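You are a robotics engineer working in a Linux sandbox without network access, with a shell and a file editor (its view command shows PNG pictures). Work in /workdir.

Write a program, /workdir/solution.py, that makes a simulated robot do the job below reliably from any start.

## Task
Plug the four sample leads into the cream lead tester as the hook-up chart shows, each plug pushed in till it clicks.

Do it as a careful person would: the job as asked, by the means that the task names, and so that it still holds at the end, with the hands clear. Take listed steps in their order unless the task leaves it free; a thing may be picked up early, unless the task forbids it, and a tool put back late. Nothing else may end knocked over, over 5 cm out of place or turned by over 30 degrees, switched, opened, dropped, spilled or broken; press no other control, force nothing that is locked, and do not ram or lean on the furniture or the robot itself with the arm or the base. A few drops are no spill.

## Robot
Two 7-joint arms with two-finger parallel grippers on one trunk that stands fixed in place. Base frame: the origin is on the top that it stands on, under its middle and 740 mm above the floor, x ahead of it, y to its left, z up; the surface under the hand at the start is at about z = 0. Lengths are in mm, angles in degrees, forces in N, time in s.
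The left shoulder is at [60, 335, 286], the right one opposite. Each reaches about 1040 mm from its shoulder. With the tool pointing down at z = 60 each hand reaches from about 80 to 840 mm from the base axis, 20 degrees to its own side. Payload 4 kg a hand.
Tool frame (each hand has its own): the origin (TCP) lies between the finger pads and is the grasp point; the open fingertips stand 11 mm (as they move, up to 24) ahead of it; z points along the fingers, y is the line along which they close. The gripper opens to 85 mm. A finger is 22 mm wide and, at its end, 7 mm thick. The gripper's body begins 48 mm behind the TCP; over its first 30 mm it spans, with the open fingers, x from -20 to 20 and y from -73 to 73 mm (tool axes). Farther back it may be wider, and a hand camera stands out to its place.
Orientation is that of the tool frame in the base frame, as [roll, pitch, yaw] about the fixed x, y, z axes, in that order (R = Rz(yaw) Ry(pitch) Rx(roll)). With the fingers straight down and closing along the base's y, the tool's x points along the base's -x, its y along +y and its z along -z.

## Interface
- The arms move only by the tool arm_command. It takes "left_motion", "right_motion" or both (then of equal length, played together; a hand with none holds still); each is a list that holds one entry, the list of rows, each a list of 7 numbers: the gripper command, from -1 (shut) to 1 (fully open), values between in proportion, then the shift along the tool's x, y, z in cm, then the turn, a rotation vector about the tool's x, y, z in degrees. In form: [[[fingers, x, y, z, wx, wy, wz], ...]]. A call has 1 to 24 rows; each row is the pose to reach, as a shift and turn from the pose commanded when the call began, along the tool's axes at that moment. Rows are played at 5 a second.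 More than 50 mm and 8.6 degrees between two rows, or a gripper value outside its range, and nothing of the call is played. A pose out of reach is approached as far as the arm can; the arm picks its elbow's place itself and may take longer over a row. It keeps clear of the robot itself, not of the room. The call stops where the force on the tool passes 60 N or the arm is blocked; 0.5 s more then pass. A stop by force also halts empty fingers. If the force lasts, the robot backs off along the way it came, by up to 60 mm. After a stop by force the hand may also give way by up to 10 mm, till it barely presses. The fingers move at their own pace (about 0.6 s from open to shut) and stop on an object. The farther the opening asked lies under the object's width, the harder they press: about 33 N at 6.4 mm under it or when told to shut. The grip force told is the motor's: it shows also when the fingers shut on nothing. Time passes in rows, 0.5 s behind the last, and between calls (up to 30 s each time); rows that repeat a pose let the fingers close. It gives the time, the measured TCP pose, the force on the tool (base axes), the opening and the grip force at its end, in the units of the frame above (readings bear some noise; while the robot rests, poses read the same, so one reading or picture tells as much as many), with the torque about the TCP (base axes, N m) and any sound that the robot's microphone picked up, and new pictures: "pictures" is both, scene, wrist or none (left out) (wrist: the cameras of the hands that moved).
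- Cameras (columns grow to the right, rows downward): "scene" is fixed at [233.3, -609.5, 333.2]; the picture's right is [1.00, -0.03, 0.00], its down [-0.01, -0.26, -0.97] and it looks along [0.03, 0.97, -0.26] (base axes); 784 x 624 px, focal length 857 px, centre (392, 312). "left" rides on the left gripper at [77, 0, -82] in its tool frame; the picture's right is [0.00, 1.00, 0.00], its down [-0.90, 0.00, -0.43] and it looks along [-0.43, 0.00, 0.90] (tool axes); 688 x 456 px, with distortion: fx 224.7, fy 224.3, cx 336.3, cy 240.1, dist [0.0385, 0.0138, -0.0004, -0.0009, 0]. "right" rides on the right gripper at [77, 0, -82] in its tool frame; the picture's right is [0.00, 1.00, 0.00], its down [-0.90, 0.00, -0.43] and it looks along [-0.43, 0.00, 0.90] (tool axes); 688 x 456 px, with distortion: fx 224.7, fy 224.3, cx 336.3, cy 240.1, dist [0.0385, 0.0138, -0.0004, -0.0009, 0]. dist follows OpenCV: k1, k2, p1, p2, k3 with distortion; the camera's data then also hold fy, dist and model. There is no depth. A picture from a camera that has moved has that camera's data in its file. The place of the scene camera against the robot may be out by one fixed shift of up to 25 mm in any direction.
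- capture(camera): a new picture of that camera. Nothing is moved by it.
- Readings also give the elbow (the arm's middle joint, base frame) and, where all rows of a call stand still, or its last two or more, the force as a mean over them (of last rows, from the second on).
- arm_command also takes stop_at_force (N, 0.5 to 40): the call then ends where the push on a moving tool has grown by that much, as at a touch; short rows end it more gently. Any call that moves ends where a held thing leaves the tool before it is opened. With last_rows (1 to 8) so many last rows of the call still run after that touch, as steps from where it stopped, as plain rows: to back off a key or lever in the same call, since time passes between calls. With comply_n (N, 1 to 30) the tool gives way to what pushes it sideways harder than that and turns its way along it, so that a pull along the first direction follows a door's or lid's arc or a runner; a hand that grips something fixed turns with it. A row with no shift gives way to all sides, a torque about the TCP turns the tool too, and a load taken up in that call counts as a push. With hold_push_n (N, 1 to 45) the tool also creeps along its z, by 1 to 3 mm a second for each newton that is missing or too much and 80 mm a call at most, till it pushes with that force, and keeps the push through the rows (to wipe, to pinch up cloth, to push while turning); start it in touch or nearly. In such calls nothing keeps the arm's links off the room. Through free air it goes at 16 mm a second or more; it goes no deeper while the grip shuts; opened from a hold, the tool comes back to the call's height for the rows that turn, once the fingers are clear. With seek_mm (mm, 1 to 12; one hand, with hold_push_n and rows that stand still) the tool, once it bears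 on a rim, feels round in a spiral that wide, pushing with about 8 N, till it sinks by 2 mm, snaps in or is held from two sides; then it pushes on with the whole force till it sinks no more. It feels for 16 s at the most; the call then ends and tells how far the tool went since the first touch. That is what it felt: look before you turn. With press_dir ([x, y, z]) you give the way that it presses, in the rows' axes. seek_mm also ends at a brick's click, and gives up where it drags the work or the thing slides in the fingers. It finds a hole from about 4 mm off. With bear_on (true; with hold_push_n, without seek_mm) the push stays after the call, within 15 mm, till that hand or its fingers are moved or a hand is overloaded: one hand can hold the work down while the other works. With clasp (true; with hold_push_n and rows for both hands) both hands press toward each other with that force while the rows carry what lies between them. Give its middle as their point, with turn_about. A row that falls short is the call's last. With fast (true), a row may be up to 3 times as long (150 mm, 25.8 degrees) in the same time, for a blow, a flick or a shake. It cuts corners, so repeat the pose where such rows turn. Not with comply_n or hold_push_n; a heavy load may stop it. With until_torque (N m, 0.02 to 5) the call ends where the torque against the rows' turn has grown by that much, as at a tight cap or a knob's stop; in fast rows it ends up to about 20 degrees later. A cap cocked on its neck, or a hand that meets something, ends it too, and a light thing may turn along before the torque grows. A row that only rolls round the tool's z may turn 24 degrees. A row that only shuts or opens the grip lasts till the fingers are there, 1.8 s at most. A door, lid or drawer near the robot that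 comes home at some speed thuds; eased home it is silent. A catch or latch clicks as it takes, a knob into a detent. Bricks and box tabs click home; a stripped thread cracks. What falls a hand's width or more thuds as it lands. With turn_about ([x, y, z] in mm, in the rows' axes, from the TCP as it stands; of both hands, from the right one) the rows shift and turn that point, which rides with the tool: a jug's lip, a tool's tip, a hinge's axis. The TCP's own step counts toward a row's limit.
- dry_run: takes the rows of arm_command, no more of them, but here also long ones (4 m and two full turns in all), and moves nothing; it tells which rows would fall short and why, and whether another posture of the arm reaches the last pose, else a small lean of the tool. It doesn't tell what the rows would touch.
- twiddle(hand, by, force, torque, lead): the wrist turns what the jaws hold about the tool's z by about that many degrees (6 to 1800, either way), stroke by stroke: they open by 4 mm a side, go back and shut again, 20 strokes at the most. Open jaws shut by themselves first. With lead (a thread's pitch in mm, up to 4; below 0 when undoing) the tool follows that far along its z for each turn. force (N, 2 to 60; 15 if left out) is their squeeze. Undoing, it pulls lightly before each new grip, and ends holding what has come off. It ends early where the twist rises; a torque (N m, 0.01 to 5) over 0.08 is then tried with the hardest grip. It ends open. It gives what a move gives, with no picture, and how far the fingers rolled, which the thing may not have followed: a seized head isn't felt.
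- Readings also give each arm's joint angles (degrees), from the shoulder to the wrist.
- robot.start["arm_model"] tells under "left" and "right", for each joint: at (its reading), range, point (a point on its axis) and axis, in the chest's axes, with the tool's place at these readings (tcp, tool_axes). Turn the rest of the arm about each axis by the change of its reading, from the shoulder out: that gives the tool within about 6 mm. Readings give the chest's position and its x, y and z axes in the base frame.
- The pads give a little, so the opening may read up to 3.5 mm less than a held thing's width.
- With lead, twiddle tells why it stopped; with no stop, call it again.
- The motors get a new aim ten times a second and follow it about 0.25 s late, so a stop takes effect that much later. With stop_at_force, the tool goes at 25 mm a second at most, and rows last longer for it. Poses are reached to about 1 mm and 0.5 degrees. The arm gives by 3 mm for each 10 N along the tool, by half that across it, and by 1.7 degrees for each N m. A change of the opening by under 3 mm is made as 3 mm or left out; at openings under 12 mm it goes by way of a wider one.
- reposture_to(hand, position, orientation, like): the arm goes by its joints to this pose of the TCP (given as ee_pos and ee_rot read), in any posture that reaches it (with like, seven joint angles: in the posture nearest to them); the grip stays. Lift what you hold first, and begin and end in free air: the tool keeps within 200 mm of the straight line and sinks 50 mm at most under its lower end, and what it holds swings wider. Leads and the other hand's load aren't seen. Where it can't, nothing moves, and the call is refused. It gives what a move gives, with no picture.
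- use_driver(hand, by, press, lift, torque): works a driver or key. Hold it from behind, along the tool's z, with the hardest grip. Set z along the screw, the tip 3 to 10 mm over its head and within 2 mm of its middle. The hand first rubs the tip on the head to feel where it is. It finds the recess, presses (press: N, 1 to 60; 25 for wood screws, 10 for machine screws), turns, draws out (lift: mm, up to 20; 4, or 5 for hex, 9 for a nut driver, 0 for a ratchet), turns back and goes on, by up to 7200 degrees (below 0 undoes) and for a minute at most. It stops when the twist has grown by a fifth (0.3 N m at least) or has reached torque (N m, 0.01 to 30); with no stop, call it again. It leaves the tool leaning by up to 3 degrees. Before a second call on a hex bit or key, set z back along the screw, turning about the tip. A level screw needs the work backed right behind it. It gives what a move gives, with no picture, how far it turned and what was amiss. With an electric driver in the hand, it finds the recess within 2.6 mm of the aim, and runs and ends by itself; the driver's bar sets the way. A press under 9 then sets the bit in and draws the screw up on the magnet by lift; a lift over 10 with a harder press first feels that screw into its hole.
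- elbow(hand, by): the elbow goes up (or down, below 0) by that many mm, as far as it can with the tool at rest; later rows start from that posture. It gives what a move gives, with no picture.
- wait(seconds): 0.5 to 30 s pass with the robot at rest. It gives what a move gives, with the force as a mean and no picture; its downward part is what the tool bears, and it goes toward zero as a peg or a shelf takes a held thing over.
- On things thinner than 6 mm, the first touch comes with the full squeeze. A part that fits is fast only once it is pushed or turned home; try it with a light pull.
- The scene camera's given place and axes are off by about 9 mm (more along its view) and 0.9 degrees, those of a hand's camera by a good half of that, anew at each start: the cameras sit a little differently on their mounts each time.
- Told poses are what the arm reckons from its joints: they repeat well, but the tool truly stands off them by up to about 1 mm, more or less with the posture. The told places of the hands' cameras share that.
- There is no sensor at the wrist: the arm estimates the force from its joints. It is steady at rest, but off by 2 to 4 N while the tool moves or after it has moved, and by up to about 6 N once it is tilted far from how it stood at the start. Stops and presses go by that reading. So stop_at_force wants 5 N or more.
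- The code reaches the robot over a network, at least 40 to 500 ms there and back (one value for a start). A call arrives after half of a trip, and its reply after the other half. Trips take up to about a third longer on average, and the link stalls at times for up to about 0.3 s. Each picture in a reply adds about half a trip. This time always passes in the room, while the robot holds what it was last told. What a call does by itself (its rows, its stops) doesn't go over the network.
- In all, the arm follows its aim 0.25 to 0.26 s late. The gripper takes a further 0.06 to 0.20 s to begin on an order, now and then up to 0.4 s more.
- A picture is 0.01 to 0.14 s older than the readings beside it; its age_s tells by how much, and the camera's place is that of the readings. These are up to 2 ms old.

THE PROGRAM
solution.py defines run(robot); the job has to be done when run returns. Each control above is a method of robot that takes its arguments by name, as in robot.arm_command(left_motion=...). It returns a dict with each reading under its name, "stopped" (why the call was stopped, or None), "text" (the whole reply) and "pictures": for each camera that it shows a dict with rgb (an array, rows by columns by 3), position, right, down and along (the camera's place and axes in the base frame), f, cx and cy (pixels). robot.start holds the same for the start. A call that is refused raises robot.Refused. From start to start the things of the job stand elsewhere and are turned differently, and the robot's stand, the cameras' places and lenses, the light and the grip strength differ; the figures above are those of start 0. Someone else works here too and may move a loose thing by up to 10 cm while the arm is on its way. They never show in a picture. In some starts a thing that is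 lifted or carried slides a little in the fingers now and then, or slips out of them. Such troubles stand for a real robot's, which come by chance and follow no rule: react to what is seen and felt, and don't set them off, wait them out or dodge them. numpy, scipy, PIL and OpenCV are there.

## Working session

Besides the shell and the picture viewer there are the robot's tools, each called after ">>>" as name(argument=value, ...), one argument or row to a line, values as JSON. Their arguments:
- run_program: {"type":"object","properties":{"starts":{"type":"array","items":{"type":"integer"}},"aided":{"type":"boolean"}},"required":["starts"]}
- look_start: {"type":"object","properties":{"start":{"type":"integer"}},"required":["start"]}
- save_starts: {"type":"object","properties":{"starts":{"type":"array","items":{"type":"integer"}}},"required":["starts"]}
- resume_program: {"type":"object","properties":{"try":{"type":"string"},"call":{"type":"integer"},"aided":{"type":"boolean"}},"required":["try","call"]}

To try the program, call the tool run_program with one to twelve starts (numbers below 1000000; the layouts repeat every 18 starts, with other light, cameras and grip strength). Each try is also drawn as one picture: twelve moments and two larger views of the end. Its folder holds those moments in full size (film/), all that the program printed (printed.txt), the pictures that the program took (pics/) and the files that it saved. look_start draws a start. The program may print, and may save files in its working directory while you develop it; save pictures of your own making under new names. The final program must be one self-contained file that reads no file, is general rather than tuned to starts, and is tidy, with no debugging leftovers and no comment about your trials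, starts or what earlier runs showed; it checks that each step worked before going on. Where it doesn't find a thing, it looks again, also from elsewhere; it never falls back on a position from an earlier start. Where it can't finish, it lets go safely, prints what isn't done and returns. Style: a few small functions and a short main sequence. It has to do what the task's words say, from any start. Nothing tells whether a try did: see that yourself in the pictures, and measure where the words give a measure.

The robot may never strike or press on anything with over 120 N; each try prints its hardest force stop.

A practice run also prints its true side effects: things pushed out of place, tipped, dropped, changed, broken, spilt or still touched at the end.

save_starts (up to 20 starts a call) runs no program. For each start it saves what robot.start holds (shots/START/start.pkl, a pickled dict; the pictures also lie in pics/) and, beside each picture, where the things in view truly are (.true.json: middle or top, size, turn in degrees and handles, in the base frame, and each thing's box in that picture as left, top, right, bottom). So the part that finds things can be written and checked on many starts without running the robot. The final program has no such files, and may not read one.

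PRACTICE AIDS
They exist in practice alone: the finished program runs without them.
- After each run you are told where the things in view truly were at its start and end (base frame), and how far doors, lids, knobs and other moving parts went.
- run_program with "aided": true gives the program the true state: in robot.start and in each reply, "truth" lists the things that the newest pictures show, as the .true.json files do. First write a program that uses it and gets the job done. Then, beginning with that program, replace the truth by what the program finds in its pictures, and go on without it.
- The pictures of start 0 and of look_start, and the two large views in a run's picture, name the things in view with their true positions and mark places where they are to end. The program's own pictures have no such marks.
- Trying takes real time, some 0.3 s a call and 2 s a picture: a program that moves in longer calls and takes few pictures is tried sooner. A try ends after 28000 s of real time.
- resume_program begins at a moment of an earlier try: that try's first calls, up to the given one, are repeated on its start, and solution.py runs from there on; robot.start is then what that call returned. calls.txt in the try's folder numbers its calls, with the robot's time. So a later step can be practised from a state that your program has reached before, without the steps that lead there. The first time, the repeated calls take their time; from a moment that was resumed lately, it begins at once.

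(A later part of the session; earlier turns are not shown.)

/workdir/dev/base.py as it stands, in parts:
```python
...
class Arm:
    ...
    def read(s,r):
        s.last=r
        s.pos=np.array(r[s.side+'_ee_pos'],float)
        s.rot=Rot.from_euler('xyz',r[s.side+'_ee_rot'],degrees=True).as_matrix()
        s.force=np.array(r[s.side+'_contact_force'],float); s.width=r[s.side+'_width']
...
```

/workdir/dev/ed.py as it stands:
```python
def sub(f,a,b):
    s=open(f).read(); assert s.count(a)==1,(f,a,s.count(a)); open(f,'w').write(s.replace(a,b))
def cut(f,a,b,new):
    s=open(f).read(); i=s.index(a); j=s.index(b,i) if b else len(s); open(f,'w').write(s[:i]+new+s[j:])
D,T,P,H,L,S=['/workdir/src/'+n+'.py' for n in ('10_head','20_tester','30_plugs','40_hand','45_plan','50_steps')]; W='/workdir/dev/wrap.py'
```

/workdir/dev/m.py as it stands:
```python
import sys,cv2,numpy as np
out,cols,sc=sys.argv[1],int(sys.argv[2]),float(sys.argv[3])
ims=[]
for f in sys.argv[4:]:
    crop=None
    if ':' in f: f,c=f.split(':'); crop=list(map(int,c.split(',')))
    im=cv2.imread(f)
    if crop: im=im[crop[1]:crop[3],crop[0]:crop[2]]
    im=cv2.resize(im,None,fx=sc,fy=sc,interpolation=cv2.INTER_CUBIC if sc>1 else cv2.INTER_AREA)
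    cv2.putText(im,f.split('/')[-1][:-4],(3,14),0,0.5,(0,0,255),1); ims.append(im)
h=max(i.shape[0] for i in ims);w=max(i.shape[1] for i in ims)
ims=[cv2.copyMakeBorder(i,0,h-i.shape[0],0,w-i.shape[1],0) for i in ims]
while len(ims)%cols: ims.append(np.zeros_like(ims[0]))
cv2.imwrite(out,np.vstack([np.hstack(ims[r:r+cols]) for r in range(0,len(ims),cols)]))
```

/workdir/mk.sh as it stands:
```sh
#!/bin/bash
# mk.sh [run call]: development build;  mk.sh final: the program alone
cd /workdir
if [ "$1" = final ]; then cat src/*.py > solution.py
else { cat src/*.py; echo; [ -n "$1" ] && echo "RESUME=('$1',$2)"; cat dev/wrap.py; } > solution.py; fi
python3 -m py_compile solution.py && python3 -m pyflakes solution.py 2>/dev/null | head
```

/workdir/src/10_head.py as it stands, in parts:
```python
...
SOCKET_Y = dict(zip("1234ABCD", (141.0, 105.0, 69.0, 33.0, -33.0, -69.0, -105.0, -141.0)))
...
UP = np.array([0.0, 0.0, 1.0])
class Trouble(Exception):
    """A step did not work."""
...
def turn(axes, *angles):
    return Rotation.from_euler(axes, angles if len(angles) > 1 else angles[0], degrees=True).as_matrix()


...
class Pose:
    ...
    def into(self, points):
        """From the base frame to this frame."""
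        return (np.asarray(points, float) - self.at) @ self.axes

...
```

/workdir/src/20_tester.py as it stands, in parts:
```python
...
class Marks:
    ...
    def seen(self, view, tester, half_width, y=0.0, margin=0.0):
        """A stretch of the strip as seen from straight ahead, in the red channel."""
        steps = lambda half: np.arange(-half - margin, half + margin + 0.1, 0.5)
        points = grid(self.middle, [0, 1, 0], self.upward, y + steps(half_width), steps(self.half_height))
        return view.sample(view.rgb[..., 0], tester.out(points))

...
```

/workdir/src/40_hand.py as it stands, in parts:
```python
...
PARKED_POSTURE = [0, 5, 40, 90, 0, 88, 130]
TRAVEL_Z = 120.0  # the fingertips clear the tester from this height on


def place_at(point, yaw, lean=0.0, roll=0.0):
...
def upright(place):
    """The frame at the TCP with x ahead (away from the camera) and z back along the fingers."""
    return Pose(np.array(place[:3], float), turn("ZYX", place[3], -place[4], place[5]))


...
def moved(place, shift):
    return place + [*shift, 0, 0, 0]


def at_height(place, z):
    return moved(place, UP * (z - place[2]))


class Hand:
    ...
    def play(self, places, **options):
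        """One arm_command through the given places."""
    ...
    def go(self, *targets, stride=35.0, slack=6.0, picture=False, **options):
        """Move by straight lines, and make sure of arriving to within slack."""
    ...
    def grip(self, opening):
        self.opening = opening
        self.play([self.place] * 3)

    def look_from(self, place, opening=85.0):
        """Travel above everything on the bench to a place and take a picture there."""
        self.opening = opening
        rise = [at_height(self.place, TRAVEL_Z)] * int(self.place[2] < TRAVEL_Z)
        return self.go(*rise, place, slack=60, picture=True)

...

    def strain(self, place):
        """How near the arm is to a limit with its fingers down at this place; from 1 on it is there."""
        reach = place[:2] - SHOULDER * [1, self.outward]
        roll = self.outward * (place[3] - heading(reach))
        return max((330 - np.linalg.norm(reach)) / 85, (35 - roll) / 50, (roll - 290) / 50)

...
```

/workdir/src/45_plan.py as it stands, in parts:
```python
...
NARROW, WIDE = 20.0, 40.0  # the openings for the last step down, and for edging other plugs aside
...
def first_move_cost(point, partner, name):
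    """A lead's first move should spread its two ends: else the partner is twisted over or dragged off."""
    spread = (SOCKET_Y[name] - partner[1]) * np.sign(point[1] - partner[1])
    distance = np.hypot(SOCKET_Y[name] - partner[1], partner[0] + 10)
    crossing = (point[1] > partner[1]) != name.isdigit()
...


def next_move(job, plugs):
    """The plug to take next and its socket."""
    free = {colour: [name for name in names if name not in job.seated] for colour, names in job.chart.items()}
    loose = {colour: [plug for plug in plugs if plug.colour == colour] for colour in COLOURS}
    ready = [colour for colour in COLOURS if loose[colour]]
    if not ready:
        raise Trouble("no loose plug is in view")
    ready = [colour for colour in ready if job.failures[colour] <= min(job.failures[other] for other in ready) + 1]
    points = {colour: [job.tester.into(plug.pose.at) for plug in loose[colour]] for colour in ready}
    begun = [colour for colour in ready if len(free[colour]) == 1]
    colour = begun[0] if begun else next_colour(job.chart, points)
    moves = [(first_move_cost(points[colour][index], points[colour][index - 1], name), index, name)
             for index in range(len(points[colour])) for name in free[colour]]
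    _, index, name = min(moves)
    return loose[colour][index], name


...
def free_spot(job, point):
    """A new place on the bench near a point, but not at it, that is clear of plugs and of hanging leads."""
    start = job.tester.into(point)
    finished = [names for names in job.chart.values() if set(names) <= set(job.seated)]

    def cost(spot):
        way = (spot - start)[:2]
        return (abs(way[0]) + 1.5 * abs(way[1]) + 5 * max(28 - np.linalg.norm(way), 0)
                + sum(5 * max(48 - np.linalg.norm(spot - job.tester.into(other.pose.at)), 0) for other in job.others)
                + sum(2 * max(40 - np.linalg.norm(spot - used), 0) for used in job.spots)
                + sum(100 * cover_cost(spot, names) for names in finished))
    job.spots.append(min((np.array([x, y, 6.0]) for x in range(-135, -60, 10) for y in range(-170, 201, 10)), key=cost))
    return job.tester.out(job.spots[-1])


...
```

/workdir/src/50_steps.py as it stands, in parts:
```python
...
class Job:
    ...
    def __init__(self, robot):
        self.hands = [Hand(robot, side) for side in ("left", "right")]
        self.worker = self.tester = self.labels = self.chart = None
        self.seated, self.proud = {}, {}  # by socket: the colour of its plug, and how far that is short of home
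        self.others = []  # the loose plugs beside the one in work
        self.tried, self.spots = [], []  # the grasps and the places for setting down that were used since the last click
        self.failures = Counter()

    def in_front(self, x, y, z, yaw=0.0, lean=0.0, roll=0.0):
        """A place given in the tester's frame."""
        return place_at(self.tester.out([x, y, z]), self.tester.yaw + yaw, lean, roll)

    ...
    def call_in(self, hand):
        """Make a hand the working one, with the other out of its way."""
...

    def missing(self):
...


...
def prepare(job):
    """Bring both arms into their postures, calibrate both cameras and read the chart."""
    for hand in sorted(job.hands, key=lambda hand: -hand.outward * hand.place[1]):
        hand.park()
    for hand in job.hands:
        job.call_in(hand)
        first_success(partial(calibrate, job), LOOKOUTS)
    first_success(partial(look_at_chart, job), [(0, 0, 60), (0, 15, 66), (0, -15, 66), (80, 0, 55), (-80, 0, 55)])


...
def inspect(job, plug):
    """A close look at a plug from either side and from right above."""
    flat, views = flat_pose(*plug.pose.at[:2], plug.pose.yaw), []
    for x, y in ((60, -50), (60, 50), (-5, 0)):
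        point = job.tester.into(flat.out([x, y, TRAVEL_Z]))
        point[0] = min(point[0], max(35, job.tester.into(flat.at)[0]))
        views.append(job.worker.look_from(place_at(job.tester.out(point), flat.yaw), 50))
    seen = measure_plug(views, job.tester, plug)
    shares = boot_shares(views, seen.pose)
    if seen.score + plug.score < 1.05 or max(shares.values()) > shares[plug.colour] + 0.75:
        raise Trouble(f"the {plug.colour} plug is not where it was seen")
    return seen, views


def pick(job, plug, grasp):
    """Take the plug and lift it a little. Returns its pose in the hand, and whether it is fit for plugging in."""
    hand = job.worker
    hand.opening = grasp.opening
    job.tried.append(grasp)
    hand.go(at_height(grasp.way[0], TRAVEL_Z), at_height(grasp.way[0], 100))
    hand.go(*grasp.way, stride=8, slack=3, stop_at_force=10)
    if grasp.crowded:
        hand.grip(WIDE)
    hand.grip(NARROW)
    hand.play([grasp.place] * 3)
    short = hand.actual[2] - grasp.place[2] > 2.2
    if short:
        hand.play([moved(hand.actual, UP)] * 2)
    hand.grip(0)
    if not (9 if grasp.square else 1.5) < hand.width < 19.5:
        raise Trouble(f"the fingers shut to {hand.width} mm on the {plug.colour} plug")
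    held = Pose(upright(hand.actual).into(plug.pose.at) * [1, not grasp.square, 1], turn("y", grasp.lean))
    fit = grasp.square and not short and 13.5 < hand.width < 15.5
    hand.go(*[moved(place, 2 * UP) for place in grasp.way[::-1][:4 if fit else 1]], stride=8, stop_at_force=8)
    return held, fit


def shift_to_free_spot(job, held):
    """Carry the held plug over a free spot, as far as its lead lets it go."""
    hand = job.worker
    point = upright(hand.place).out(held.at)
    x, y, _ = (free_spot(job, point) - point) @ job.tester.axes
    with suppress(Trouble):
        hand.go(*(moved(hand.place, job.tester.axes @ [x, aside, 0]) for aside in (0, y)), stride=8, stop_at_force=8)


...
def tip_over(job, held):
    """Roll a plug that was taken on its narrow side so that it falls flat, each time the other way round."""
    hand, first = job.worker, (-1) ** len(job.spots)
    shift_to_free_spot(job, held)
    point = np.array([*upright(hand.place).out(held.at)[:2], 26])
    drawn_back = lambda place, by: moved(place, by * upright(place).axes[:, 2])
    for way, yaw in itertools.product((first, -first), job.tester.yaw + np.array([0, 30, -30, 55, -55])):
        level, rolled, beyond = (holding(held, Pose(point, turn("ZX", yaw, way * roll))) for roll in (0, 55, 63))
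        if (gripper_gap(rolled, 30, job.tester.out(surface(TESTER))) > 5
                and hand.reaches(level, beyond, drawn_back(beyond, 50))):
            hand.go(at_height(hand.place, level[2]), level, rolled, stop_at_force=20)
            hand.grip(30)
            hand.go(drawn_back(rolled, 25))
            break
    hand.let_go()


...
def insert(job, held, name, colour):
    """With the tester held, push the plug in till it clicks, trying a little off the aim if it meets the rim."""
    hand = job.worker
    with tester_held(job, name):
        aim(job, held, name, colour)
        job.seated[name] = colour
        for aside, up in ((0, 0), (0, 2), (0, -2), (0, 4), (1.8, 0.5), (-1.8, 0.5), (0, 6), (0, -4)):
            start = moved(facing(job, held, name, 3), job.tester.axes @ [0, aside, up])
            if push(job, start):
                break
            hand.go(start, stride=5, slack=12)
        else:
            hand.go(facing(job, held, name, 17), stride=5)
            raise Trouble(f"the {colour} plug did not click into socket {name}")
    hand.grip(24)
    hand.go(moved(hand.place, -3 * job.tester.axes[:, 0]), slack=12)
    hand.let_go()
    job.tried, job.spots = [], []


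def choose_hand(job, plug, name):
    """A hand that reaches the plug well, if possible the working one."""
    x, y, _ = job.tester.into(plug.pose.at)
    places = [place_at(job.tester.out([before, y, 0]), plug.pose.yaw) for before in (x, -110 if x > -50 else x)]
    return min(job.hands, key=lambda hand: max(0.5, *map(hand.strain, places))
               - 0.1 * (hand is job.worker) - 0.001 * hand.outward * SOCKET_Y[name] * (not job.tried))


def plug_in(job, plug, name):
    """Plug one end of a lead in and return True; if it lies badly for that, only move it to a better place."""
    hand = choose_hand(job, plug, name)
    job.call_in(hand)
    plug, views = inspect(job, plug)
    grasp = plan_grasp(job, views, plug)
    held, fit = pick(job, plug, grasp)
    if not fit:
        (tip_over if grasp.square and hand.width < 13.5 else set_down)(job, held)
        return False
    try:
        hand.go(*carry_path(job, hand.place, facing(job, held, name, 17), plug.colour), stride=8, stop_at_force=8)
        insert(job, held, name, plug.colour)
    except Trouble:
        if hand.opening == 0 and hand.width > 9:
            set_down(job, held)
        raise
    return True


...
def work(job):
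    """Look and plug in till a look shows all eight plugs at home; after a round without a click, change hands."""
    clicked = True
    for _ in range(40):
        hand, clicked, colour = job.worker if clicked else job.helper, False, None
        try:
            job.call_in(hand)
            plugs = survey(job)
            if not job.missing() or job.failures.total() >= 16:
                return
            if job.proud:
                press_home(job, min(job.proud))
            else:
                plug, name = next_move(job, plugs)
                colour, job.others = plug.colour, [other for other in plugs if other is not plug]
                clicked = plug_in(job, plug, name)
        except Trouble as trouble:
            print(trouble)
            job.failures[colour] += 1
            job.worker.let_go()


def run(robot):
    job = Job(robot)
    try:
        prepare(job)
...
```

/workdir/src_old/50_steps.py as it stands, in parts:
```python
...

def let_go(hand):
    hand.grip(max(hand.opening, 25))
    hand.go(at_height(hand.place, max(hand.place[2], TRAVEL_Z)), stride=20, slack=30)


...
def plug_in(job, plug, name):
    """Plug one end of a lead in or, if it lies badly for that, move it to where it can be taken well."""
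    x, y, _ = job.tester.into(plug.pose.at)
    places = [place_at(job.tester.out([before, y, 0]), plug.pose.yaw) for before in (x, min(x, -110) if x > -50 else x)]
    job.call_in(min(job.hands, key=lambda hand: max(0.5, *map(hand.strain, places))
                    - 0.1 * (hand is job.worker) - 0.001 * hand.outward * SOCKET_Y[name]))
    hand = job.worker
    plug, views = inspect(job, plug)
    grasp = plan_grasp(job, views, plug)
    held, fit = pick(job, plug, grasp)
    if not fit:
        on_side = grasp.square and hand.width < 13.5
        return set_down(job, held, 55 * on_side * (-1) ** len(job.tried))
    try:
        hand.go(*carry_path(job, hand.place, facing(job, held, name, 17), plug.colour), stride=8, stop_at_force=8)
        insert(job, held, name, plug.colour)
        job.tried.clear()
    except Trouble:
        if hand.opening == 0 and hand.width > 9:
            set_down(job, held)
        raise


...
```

>>> resume_program(
  try="020_start23",
  call=431,
)

```text
start 23: the program ran to its end; ended at 1147 s after 8 calls; force stops 0; side effects: none; picture: runs/021_start23/film.png
truly, at the start (base frame, mm): red sample lead middle [194.0, 173.0, 3.0]; red lead plug middle [265.0, 238.0, 6.0], turned -61.0 degrees; red lead plug middle [287.0, 200.0, 6.0], turned -61.0 degrees; black sample lead middle [260.0, 78.0, 4.0]; black lead plug middle [333.0, 142.0, 6.0], turned -61.0 degrees; black lead plug middle [351.0, 103.0, 6.0], turned -61.0 degrees; yellow sample lead middle [257.0, 23.0, 4.0]; yellow lead plug middle [347.0, 51.0, 6.0], turned -87.0 degrees; yellow lead plug middle [354.0, 14.0, 6.0], turned -83.0 degrees; white sample lead middle [277.0, -104.0, 3.0]; white lead plug middle [357.0, -51.0, 6.0],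 turned -69.0 degrees; white lead plug middle [372.0, -92.0, 6.0], turned -69.0 degrees; brown wire reel middle [620.0, 454.0, 25.0], turned -90.0 degrees; hook-up chart middle [612.0, 147.0, 140.0], turned -94.0 degrees; orange wire reel middle [632.0, 532.0, 25.0], turned -90.0 degrees; cream lead tester middle [450.0, 120.0, 40.0], turned -92.0 degrees
truly, at the end (base frame, mm): red sample lead middle [321.0, 127.0, 26.0]; red lead plug middle [399.0, 227.0, 45.0], turned -91.0 degrees; red lead plug middle [390.0, 17.0, 45.0], turned -94.0 degrees; black sample lead middle [311.0, 96.0, 19.0]; black lead plug middle [395.0, 155.0, 44.0], turned -92.0 degrees; black lead plug middle [392.0, 53.0, 45.0], turned -94.0 degrees; yellow sample lead middle [218.0, 116.0, 5.0]; yellow lead plug middle [317.0, 156.0, 8.0], turned -84.0 degrees; yellow lead plug middle [298.0, 42.0, 6.0], turned -119.0 degrees; white sample lead middle [316.0, 98.0, 31.0]; white lead plug middle [398.0, 191.0, 45.0], turned -92.0 degrees; white lead plug middle [384.0, -17.0, 46.0], turned -99.0 degrees; cream lead tester middle [450.0, 120.0, 40.0], turned -92.0 degrees; hook-up chart middle [612.0, 147.0, 140.0], turned -94.0 degrees; leaflet middle [569.0, -540.0, 133.0], turned -90.0 degrees; green controller board middle [310.0, -540.0, 16.0], turned -90.0 degrees
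closed [289.  154.9  37.4  19.7 -16.8   3.1] [ 1.7 -3.7  1.5] 2.9 None
open [289.  154.9  37.3  19.7 -16.8   3.1] [ 1.5 -2.7  0.9] 24.5 None
0 [288.7 154.9  57.   19.7 -16.8   3.1] [-0.4 -2.   1. ] 24.8 None
1 [288.7 154.6  77.1  19.7 -16.8   3.1] [-2.  -3.8  0.5] 24.8 None
2 [288.6 154.5  97.5  19.7 -16.8   3.1] [ 0.7 -2.3  2.9] 24.8 None
3 [288.5 154.5 117.5  19.7 -16.8   3.1] [-0.9 -2.7  2.5] 24.5 None
4 [288.4 154.8 136.9  19.7 -16.8   3.1] [ 0.8 -2.2  1.6] 24.5 None
5 [288.6 154.6 157.7  19.7 -16.8   3.1] [ 0.6 -2.3  1.9] 24.8 None
```

```bash
cd /workdir; ls runs/021*/pics/*.png | tail -14; python3 dev/m.py v/a.png 4 1.2 $(ls runs/021*/pics/*left.png | tail -5 | sed -n '1p;3,5p' | sed 's/$/:140,130,540,456/') $(ls runs/021*/pics/*scene.png | tail -5 | sed -n '1p;3,5p' | sed 's/$/:250,200,650,526/')
```

```text
runs/021_start23/pics/491_left.png
runs/021_start23/pics/491_scene.png
runs/021_start23/pics/492_left.png
runs/021_start23/pics/492_scene.png
runs/021_start23/pics/493_left.png
runs/021_start23/pics/493_scene.png
runs/021_start23/pics/495_left.png
runs/021_start23/pics/495_scene.png
runs/021_start23/pics/497_left.png
runs/021_start23/pics/497_scene.png
```

View /workdir/v/a.png

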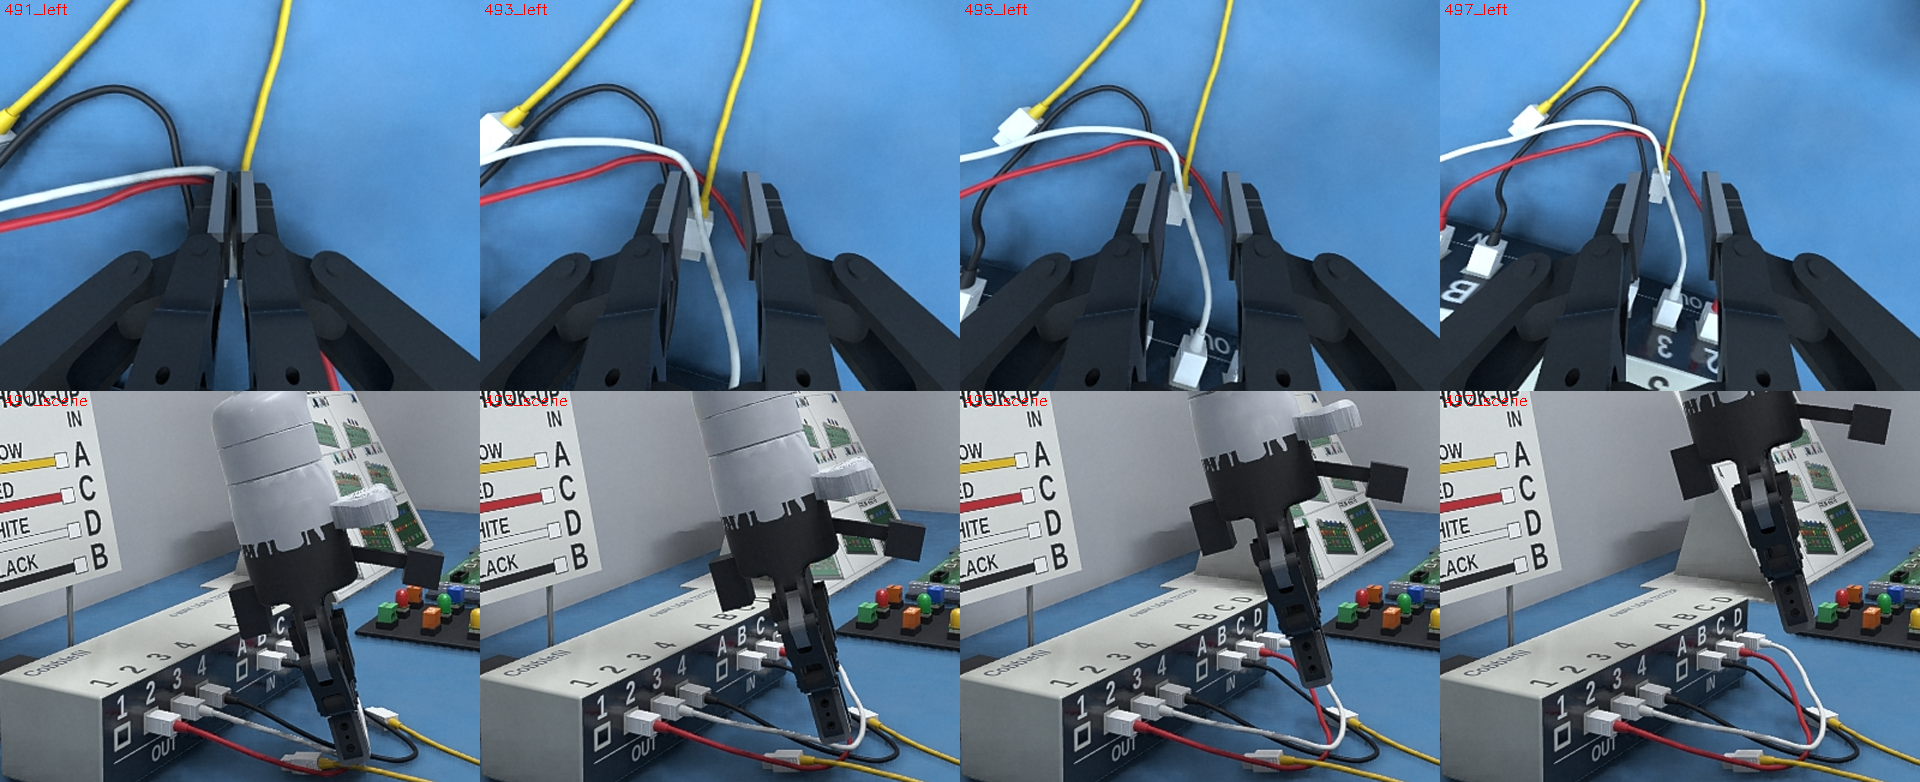

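```bash
cd /workdir && python3 - <<'E'
exec(open('/workdir/dev/ed.py').read())
sub(H,'''TRAVEL_Z = 120.0  # the fingertips clear the tester from this height on
''','''TRAVEL_Z = 120.0  # the fingertips clear the tester from this height on
FREE_Z = 190.0  # no seated lead reaches the fingers at this height
''')
sub(H,'''        """Travel above everything on the bench to a place and take a picture there."""''','''        """Travel above everything on the bench to a place, or as near as the arm gets, and take a picture."""''')
sub(H,"return self.go(*rise, place, slack=60, picture=True)","return self.go(*rise, place, slack=np.inf, picture=True)")
cut(H,"    def let_go(","    def strain",'''    def feel_to(self, place, force):
        """Move slowly to a place; False if something holds the hand back."""
        count = int(np.clip(np.linalg.norm((place - self.place)[:3]) / 8, 2, 24))
        return not self.play(list(np.linspace(self.place, place, count + 1)[1:]), stop_at_force=force)["stopped"]

    def let_go(self):
        """Open the fingers and rise clear; where a lead catches on them, go down again and slip it off sideways."""
        low = moved(self.place, 18 * UP)
        with suppress(Trouble):
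            self.grip(max(self.opening, 25))
            for aside in (0, 20, -20, 40, -40):
                if self.place[2] > FREE_Z - 5 or self.feel_to(at_height(self.place, FREE_Z), 5):
                    break
                self.feel_to(moved(low, aside * upright(low).axes[:, 1]), 12)

''')
sub(H,"        return max((330 - np.linalg.norm(reach)) / 85, (35 - roll) / 50, (roll - 290) / 50)",
"        distance = np.linalg.norm(reach)\n        return max((330 - distance) / 85, (distance - 620) / 90, (35 - roll) / 50, (roll - 290) / 50)")

sub(L,"min(job.failures[other] for other in ready) + 1]","min(job.failures[other] for other in ready) + 3]")
sub(L,'''    moves = [(first_move_cost(points[colour][index], points[colour][index - 1], name), index, name)
             for index in range(len(points[colour])) for name in free[colour]]
''','''    doubts = [400 * max(0.8 - plug.score, 0) + sum(100 * (np.linalg.norm(plug.pose.at - at) < 15) for at in job.missed)
              for plug in loose[colour]]
    moves = [(doubt + first_move_cost(points[colour][index], points[colour][index - 1], name), index, name)
             for index, doubt in enumerate(doubts) for name in free[colour]]
''')
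sub(L,"for x in range(-135, -60, 10)","for x in range(-155, -60, 10)")

sub(S,'''        self.tried, self.spots = [], []  # the grasps and the places for setting down that were used since the last click
''','''        self.forget_attempts()
''')
sub(S,'''    def in_front(''','''    def forget_attempts(self):
        """Since the last click: where plugs were gone for, the grasps tried, and the places used for setting down."""
        self.missed, self.tried, self.spots = [], [], []

    def in_front(''')
sub(S,"    job.tried, job.spots = [], []\n","    job.forget_attempts()\n")
sub(S,"    if seen.score + plug.score < 1.05 or max(shares.values()) > shares[plug.colour] + 0.75:\n",
"    least = 1.05 if job.failures[plug.colour] < 2 else 0.85\n    if seen.score + plug.score < least or max(shares.values()) > shares[plug.colour] + 0.75:\n")
cut(S,"def pick(","def shift_to_free_spot",'''def close_on(hand, grasp):
    """Go in along the grasp's way and shut the fingers; returns how far above the grasp they were held up."""
    hand.go(*grasp.way, stride=8, slack=3, stop_at_force=10)
    if grasp.crowded:
        hand.grip(WIDE)
    hand.grip(NARROW)
    hand.play([grasp.place] * 3)
    short = hand.actual[2] - grasp.place[2]
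    if short > 5:
        raise Trouble("something lies under the fingertips")
    if short > 2.2:
        hand.play([moved(hand.actual, UP)] * 2)
    hand.grip(0)
    if not (11 if grasp.square else 1.5) < hand.width < 19.5:
        raise Trouble(f"the fingers shut to {hand.width} mm, which is no hold on the plug")
    return short


def pick(job, plug, grasp):
    """Take the plug and lift it a little. Returns its pose in the hand, and whether it is fit for plugging in."""
    hand, entry = job.worker, grasp.way[0]
    hand.opening = grasp.opening
    job.tried.append(grasp)
    hand.go(at_height(entry, TRAVEL_Z), at_height(entry, 100))
    try:
        short = close_on(hand, grasp)
    except Trouble:
        hand.grip(grasp.opening)
        hand.go(*(at_height(place, max(hand.place[2], entry[2])) for place in (hand.place, entry)), stride=8)
        raise
    held = Pose(upright(hand.actual).into(plug.pose.at) * [1, not grasp.square, 1], turn("y", grasp.lean))
    fit = grasp.square and short <= 2.2 and 13.5 < hand.width < 15.5
    hand.go(*[moved(place, 2 * UP) for place in grasp.way[::-1][:4 if grasp.square else 1]], stride=8, stop_at_force=8)
    return held, fit


''')
sub(S,"            hand.go(drawn_back(rolled, 25))\n","            hand.go(drawn_back(rolled, 25), moved(level, 45 * UP), stop_at_force=20)\n")
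sub(S,'''for before in (x, -110 if x > -50 else x)]
''','''for before in (x, -110 if x > -50 else x)]
    places.append(job.in_front(-30, SOCKET_Y[name], 0))
''')
sub(S,"* SOCKET_Y[name] * (not job.tried))","* SOCKET_Y[name] * (not job.missed))")
sub(S,'''    job.call_in(hand)
    plug, views = inspect(job, plug)
''','''    job.missed.append(plug.pose.at)
    job.call_in(hand)
    plug, views = inspect(job, plug)
''')
sub(S,"        (tip_over if grasp.square and hand.width < 13.5 else set_down)(job, held)\n","        on_side = grasp.square and hand.width < 13.5\n        (tip_over if on_side else set_down)(job, held)\n")
sub(S,"            if not job.missing() or job.failures.total() >= 16:\n","            if not job.missing():\n")
sub(S,"            job.worker.let_go()\n\n\ndef run","            job.worker.let_go()\n            if job.failures.total() >= 16:\n                return\n\n\ndef run")
E
./mk.sh; sed -n '/^def work/,$p' src/50_steps.py
```

```text
def work(job):
    """Look and plug in till a look shows all eight plugs at home; after a round without a click, change hands."""
    clicked = True
    for _ in range(40):
        hand, clicked, colour = job.worker if clicked else job.helper, False, None
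        try:
            job.call_in(hand)
            plugs = survey(job)
            if not job.missing():
                return
            if job.proud:
                press_home(job, min(job.proud))
            else:
                plug, name = next_move(job, plugs)
                colour, job.others = plug.colour, [other for other in plugs if other is not plug]
                clicked = plug_in(job, plug, name)
        except Trouble as trouble:
            print(trouble)
            job.failures[colour] += 1
            job.worker.let_go()
            if job.failures.total() >= 16:
                return


def run(robot):
    job = Job(robot)
    try:
        prepare(job)
        work(job)
    except Trouble as trouble:
        print(trouble)
    for hand in job.hands:
        if not hand.parked:
            with suppress(Trouble):
                hand.let_go()
                hand.park()
    missing = job.missing()
    print(f"Not done: no plug is home in socket {', '.join(missing)}." if missing else "All four leads are plugged in.")
```

```bash
cd /workdir && ls && cat mk.sh && wc -l src/*.py && cat src/10_head.py src/20_tester.py
```

```text
__pycache__
dev
mk.sh
pics
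runs
shots
solution.py
src
src_old
start0
v
#!/bin/bash
# mk.sh [run call]: development build;  mk.sh final: the program alone
cd /workdir
if [ "$1" = final ]; then cat src/*.py > solution.py
else { cat src/*.py; echo; [ -n "$1" ] && echo "RESUME=('$1',$2)"; cat dev/wrap.py; } > solution.py; fi
python3 -m py_compile solution.py && python3 -m pyflakes solution.py 2>/dev/null | head
  172 src/10_head.py
  177 src/20_tester.py
  206 src/30_plugs.py
  158 src/40_hand.py
  190 src/45_plan.py
  360 src/50_steps.py
 1263 total
"""Plug four leads into the lead tester as its hook-up chart shows.

Lengths are in mm, angles in degrees. The tester's frame has its origin on the bench under the
middle of the socket face, x into the tester and y toward socket 1. A plug's frame has its origin
in the middle of the plug's body, x toward the nose and y across the wide side.
"""
import itertools
from collections import Counter
from contextlib import contextmanager, suppress
from dataclasses import dataclass
from functools import cached_property, partial

import cv2
import numpy as np
from scipy.optimize import least_squares, linear_sum_assignment
from scipy.spatial.transform import Rotation

TESTER = np.array([[0.0, -165.0, 0.0], [90.0, 165.0, 80.0]])  # a box is given by two opposite corners
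TOP = TESTER[1, 2]
SOCKET_Y = dict(zip("1234ABCD", (141.0, 105.0, 69.0, 33.0, -33.0, -69.0, -105.0, -141.0)))
SOCKET_Z = 45.0
STRIP_YS = np.arange(-156, 156.1, 0.5)
COLOURS = ("red", "yellow", "black", "white")
BODY = np.array([[-10.0, -7.5, -6.0], [10.0, 7.5, 6.0]])
NOSE = np.array([[10.0, -5.5, -4.0], [18.5, 5.5, 4.0]])
BOOT = np.array([[-21.0, -3.5, -3.5], [-10.0, 3.5, 3.5]])
UP = np.array([0.0, 0.0, 1.0])


class Trouble(Exception):
    """A step did not work."""


def first_success(step, choices):
    """The result of a step with the first choice of arguments for which it works."""
    for choice in choices[:-1]:
        with suppress(Trouble):
            return step(*choice)
    return step(*choices[-1])


# ---------------------------------------------------------------- geometry

def turn(axes, *angles):
    return Rotation.from_euler(axes, angles if len(angles) > 1 else angles[0], degrees=True).as_matrix()


def wrap(angle):
    return (angle + 180.0) % 360.0 - 180.0


def heading(vector):
    return np.degrees(np.arctan2(vector[1], vector[0]))


def ramp(values, zero, one):
    return np.clip((values - zero) / (one - zero), 0, 1).astype(np.float32)


def corners(box):
    return np.array(list(itertools.product(*np.transpose(box))))


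def surface(box):
    """Points all over a box, about 5 mm apart."""
    points = np.stack(np.meshgrid(*[np.linspace(low, high, int((high - low) / 5) + 2) for low, high in box.T]), -1)
    return points[((points == box[0]) | (points == box[1])).any(-1)]


def grid(origin, across, down, columns, rows):
    """The points origin + column * across + row * down, as an array of rows by columns by 3."""
    return (np.asarray(origin, float) + np.multiply.outer(columns, np.asarray(across, float))[None]
            + np.multiply.outer(rows, np.asarray(down, float))[:, None])


@dataclass
class Pose:
    at: np.ndarray
    axes: np.ndarray

    @property
    def yaw(self):
        return heading(self.axes[:, 0])

    @property
    def angles(self):
        """Yaw, pitch and roll."""
        return Rotation.from_matrix(self.axes).as_euler("ZYX", degrees=True)

    def out(self, points):
        """From this frame to the base frame."""
        return np.asarray(points, float) @ self.axes.T + self.at

    def into(self, points):
        """From the base frame to this frame."""
        return (np.asarray(points, float) - self.at) @ self.axes

    def nudged(self, step):
        """This pose after a shift step[:3] and a turn step[3:], both in its own axes."""
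        return Pose(self.out(step[:3]), self.axes @ Rotation.from_rotvec(np.radians(step[3:])).as_matrix())


def flat_pose(x, y, yaw, z=0.0):
    return Pose(np.array([x, y, z], float), turn("z", yaw))


class View:
    """A hand camera's picture; mount is the correction to the camera's told pose."""

    def __init__(self, picture, mount=np.zeros(6)):
        self.picture, self.mount = picture, mount
        self.rgb = picture["rgb"].astype(np.float32)
        axes = np.array([picture["right"], picture["down"], picture["along"]], float).T
        self.told = Pose(np.array(picture["position"], float), Rotation.from_matrix(axes).as_matrix())
        self.pose = self.told.nudged(mount)
        self.focal = np.array([picture["f"], picture.get("fy", picture["f"])])
        self.centre = np.array([picture["cx"], picture["cy"]]) - 0.5  # counted from the first pixel's middle
        self.dist = np.array(picture.get("dist", np.zeros(5)), float)

    def project(self, points, pose=None):
        local = (pose or self.pose).into(points)
        x, y = np.moveaxis(local[..., :2] / np.maximum(local[..., 2:], 1.0), -1, 0).clip(-2.5, 2.5)
        k1, k2, p1, p2, k3 = self.dist
        r2 = x * x + y * y
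        radial = 1 + r2 * (k1 + r2 * (k2 + r2 * k3))
        bent = np.stack([x * radial + 2 * p1 * x * y + p2 * (r2 + 2 * x * x),
                         y * radial + 2 * p2 * x * y + p1 * (r2 + 2 * y * y)], -1)
        return bent * self.focal + self.centre

    def sample(self, image, points, outside=0.0):
        """The image's values where a 2-D array of points shows in it."""
        pixels = self.project(points).astype(np.float32)
        return cv2.remap(image, pixels, None, cv2.INTER_LINEAR, borderValue=(outside,) * 3)

    def silhouette(self, pose, boxes):
        """The pixels that boxes in the given frame cover."""
        mask = np.zeros(self.rgb.shape[:2], np.uint8)
        for box in boxes:
            pixels = np.round(self.project(pose.out(corners(box))) * 16).astype(np.int32)
            cv2.fillConvexPoly(mask, cv2.convexHull(pixels), 1, shift=4)
        return mask

    @cached_property
    def shades(self):
        """How much each pixel looks like each lead's colour, like the blue bench, and like it alone (0 to 1)."""
        red, green, blue = np.moveaxis(cv2.GaussianBlur(self.rgb, (0, 0), 0.6) + 1, -1, 0)
        bluish = (blue > 1.3 * red) & (blue > 70)
        if not bluish.any():
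            raise Trouble("the bench is not in view")
        level, tint = np.median(green[bluish]), np.median((red / blue)[bluish])
        grey = ramp(red / blue, tint + 0.04, 0.96)
        warm = ramp(blue / red, 0.8, 0.6)
        bright = ramp(green / level, 0.55, 0.8)
        reddish = ramp(green / red, 0.68, 0.52)
        bench = (1 - grey) * ramp(blue / green, 0.95, 1.08) * ramp(green / level, 0.2, 0.35)
        nearby = cv2.medianBlur(np.uint8(200 * np.clip(red / blue, tint - 0.08, tint + 0.08)), 41) / 200
        return {"white": grey * bright * (1 - warm), "black": ramp(red / blue, 0.6, 0.8) * (1 - bright) * (1 - warm),
                "red": warm * reddish, "yellow": warm * (1 - reddish),
                "bench": bench, "bare": bench * ramp(red / blue - nearby, 0.16, 0.06)}


def best_match(image, template):
    """The best normalised correlation, and its offset (column, row) from the image's middle."""
    scores = cv2.matchTemplate(image.astype(np.float32), template.astype(np.float32), cv2.TM_CCOEFF_NORMED)
    row, column = np.unravel_index(scores.argmax(), scores.shape)
    if not (0 < row < scores.shape[0] - 1 and 0 < column < scores.shape[1] - 1):
        return 0.0, np.zeros(2)
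    lines = scores[row, column - 1:column + 2], scores[row - 1:row + 2, column]
    fine = [0.5 * (a - c) / min(a - 2 * b + c, -1e-9) for a, b, c in lines]
    return scores[row, column], np.array([column, row]) + fine - (np.array(scores.shape[::-1]) - 1) / 2


# ---------------------------------------------------------------- the tester

def seat(tester, name, gap=0.0):
    """The pose of a plug in a socket, its body gap short of the face."""
    return Pose(tester.out([-BODY[1, 0] - gap, SOCKET_Y[name], SOCKET_Z]), tester.axes)


@dataclass
class Marks:
    """A picture of a strip along the tester that has one mark for each socket."""
    middle: np.ndarray
    upward: np.ndarray
    half_height: float
    reach: float  # how far from its expected place a mark is looked for
    strip: np.ndarray = None

    def seen(self, view, tester, half_width, y=0.0, margin=0.0):
        """A stretch of the strip as seen from straight ahead, in the red channel."""
        steps = lambda half: np.arange(-half - margin, half + margin + 0.1, 0.5)
        points = grid(self.middle, [0, 1, 0], self.upward, y + steps(half_width), steps(self.half_height))
        return view.sample(view.rgb[..., 0], tester.out(points))

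    def of(self, name):
        return self.strip[:, abs(STRIP_YS - SOCKET_Y[name]) <= 13]

    def point(self, name):
        return self.middle + [0, SOCKET_Y[name], 0]

    def shift(self, offset):
        """An offset in the strip's pixels as a shift in the tester's frame."""
        return 0.5 * (offset[1] * self.upward + [0, offset[0], 0])


def socket_frames():
    """The light frames round the empty sockets."""
    y = np.abs(STRIP_YS[:, None] - list(SOCKET_Y.values())).min(1)[None]
    z = np.abs(np.arange(-11, 11.1, 0.5))[:, None]
    inside = lambda half_y, half_z: np.clip(0.5 - np.maximum(y - half_y, z - half_z), 0, 1)
    return Marks(SOCKET_Z * UP, UP, 11, 6, inside(10.0, 8.5) - inside(6.5, 5.0))


def top_labels(view, tester):
    """The sockets' labels on the tester's top, which no plug will hide."""
    labels = Marks(np.array([16.0, 0.0, TOP]), np.array([1.0, 0.0, 0.0]), 12, 12)
    labels.strip = labels.seen(view, tester, STRIP_YS[-1])
    return labels


def find_tester(view):
    """A rough pose of the tester from its cream top, with its dark face in front and bench at the ends, or None."""
    depth, width, height = np.ptp(TESTER, axis=0)
    step = 3.0
    xs, ys = np.arange(150, 650, step), np.arange(-480, 480, step)
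    plane = grid(UP * height, [0, 1, 0], [1, 0, 0], ys, xs)
    red, _, blue = np.moveaxis(view.sample(view.rgb, plane), -1, 0)
    cream = (red > 0.75 * blue) * ramp(red / np.percentile(red, 97), 0.3, 0.7)
    bench = view.sample(view.shades["bench"], plane)
    offsets = grid([0, 0, 0], [0, 1, 0], [1, 0, 0], np.arange(-70, 71) * step, np.arange(-50, 51) * step)
    mean = lambda image, part: cv2.filter2D(image, -1, part / part.sum(), borderType=cv2.BORDER_CONSTANT)
    found = []
    for yaw in np.arange(-24.0, 25.0, 2.0):
        x, y, _ = np.moveaxis(offsets @ turn("z", yaw), -1, 0)
        across, along = (x > 0) & (x < depth), abs(y) < width / 2
        score = (mean(cream, across & along) - mean(cream, (x > -12) & (x <= 0) & along)
                 + mean(bench, across & ~along & (abs(y) < width / 2 + 15)))
        row, column = np.unravel_index(score.argmax(), score.shape)
        found.append((score.max(), xs[row], ys[column], yaw))
    score, *place = max(found)
    return flat_pose(*place) if score > 1.2 else None


def align_marks(view, tester, marks):
    """The pose near a rough one in which the whole strip fits this one picture best."""
    fits = []
    for x, yaw in itertools.product(range(-30, 31, 6), (-4, -2, 0, 2, 4)):
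        pose = tester.nudged([x, 0, 0, 0, 0, yaw])
        score, offset = best_match(marks.seen(view, pose, STRIP_YS[-1], margin=20), marks.strip)
        fits.append((score, Pose(pose.out(marks.shift(offset)), pose.axes)))
    return max(fits, key=lambda fit: fit[0])[1]


def spot_marks(view, tester, marks, least=0.74):
    """The pixel of each mark that shows near its expected place."""
    spots = {}
    for name, y in SOCKET_Y.items():
        score, offset = best_match(marks.seen(view, tester, 13, y, marks.reach), marks.of(name))
        if score > least:
            spots[name] = view.project(tester.out(marks.point(name) + marks.shift(offset)))
    return spots


def fit_tester(views, tester, marks, rough=False, calibrate=False):
    """The tester's pose from its marks, and the camera's mount, which is fitted too with calibrate."""
    mount = views[0].mount
    for near in (not rough, True, True):
        spots = [spot_marks(view, tester if near else align_marks(view, tester, marks), marks) for view in views]
        if min(map(len, spots)) < 2 or sum(map(len, spots)) < 4 * len(views):
            raise Trouble("too few sockets are in view")

        def misses(values):
            pose, errors = flat_pose(*values[:3]), []
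            for view, seen in zip(views, spots):
                camera = view.told.nudged(values[3:]) if calibrate else view.pose
                errors += [view.project(pose.out(marks.point(name)), camera) - pixel for name, pixel in seen.items()]
            return np.concatenate([np.ravel(errors), values[3:] / [16, 16, 16, 2, 2, 2] if calibrate else []])

        fit = least_squares(misses, [*tester.at[:2], tester.yaw, *(mount if calibrate else [])], loss="soft_l1")
        tester = flat_pose(*fit.x[:3])
        if calibrate:
            mount = fit.x[3:]
            views = [View(view.picture, mount) for view in views]
    if np.median(np.abs(fit.fun)) > 1.0:
        raise Trouble("the sockets do not fit the tester's shape")
    return tester, mount


# ---------------------------------------------------------------- the chart

def glyph(ink):
    """The largest mark near the middle of a patch, cut out and brought to a standard size."""
    ink = cv2.normalize(ink.astype(np.float32), None, 0, 1, cv2.NORM_MINMAX)
    _, _, stats, middles = cv2.connectedComponentsWithStats((ink > 0.55).astype(np.uint8))
    off_middle = np.linalg.norm(middles / ink.shape[::-1] - 0.5, axis=1)
    x, y, width, height, _ = stats[1 + (stats[:, 4] * np.exp(-20 * off_middle ** 2))[1:].argmax()]
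    cut = cv2.GaussianBlur(cv2.resize(ink[y:y + height, x:x + width], (16, 20)), (0, 0), 0.8).ravel()
    return (cut - cut.mean()) / (np.linalg.norm(cut - cut.mean()) + 1e-9)


def bar_ends(mask):
    """The left and right end of each long, thin and about level patch in a mask."""
    solid = cv2.morphologyEx(mask.astype(np.uint8), cv2.MORPH_OPEN, np.ones((3, 9), np.uint8))
    count, patches, stats, _ = cv2.connectedComponentsWithStats(solid)
    ends = []
    for index in range(1, count):
        left, _, length, height, area = stats[index]
        if 100 < length < 280 and height < 0.3 * length and 0.025 < area / length ** 2 < 0.09:
            rows, columns = np.nonzero(patches == index)
            line = np.polyfit(columns, rows, 1)
            ends.append(np.array([[x, np.polyval(line, x)] for x in (left, left + length)]))
    return ends


def chart_reading(view, front, labels):
    """How clear the chart is if it faces as the given pose does, and the sockets named beside each lead's bar."""
    plane = grid(front.at, -front.axes[:, 1], front.axes @ [-0.3, 0, -0.95], np.arange(-420, 420), np.arange(-170, 170))
    red, green, blue = np.moveaxis(view.sample(view.rgb, plane) + 1, -1, 0)
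    paper = cv2.morphologyEx(green, cv2.MORPH_CLOSE, np.ones((25, 25), np.uint8))
    masks = {"red": (green < 0.6 * red) & (blue < 0.7 * red), "yellow": (green > 0.7 * red) & (blue < 0.6 * green),
             "black": (red < 0.5 * paper) & (green < 0.5 * paper) & (paper > 80)}
    bars = {colour: bar_ends(mask) for colour, mask in masks.items()}
    bars = {colour: [ends for ends in found for other in bars["red"][:1] if (np.abs(ends - other) < [25, 130]).all()]
            for colour, found in bars.items()}
    if any(len(found) != 1 for found in bars.values()):
        return 0.0, {}
    chart, clearness = {colour: [] for colour in COLOURS}, 1.0
    for names, along in (("1234", -0.26), ("ABCD", 1.25)):
        scores = np.zeros((4, 4))  # the white lead gets the socket that is left over
        for colour, [(left, right)] in bars.items():
            size = int(0.11 * (right - left)[0]) * 2
            written = glyph(-cv2.getRectSubPix(green, (size, size), tuple(left + along * (right - left))))
            scores[COLOURS.index(colour)] = [written @ glyph(-labels.of(name)[::-1, ::-1]) for name in names]
        for row, column in zip(*linear_sum_assignment(-scores)):
            chart[COLOURS[row]].append(names[column])
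            if COLOURS[row] in bars:
                clearness = min(clearness, scores[row, column] * (scores[row].argmax() == column))
    return clearness, chart


def read_chart(view, tester, labels):
    """The two sockets of each lead, from the chart that stands behind the tester."""
    readings = [chart_reading(view, tester.nudged([235, 0, 190, 0, 0, yaw]), labels) for yaw in range(-32, 33, 8)]
    clearness, chart = max(readings, key=lambda reading: reading[0])
    if clearness < 0.6:
        raise Trouble("the chart could not be read")
    return chart
```

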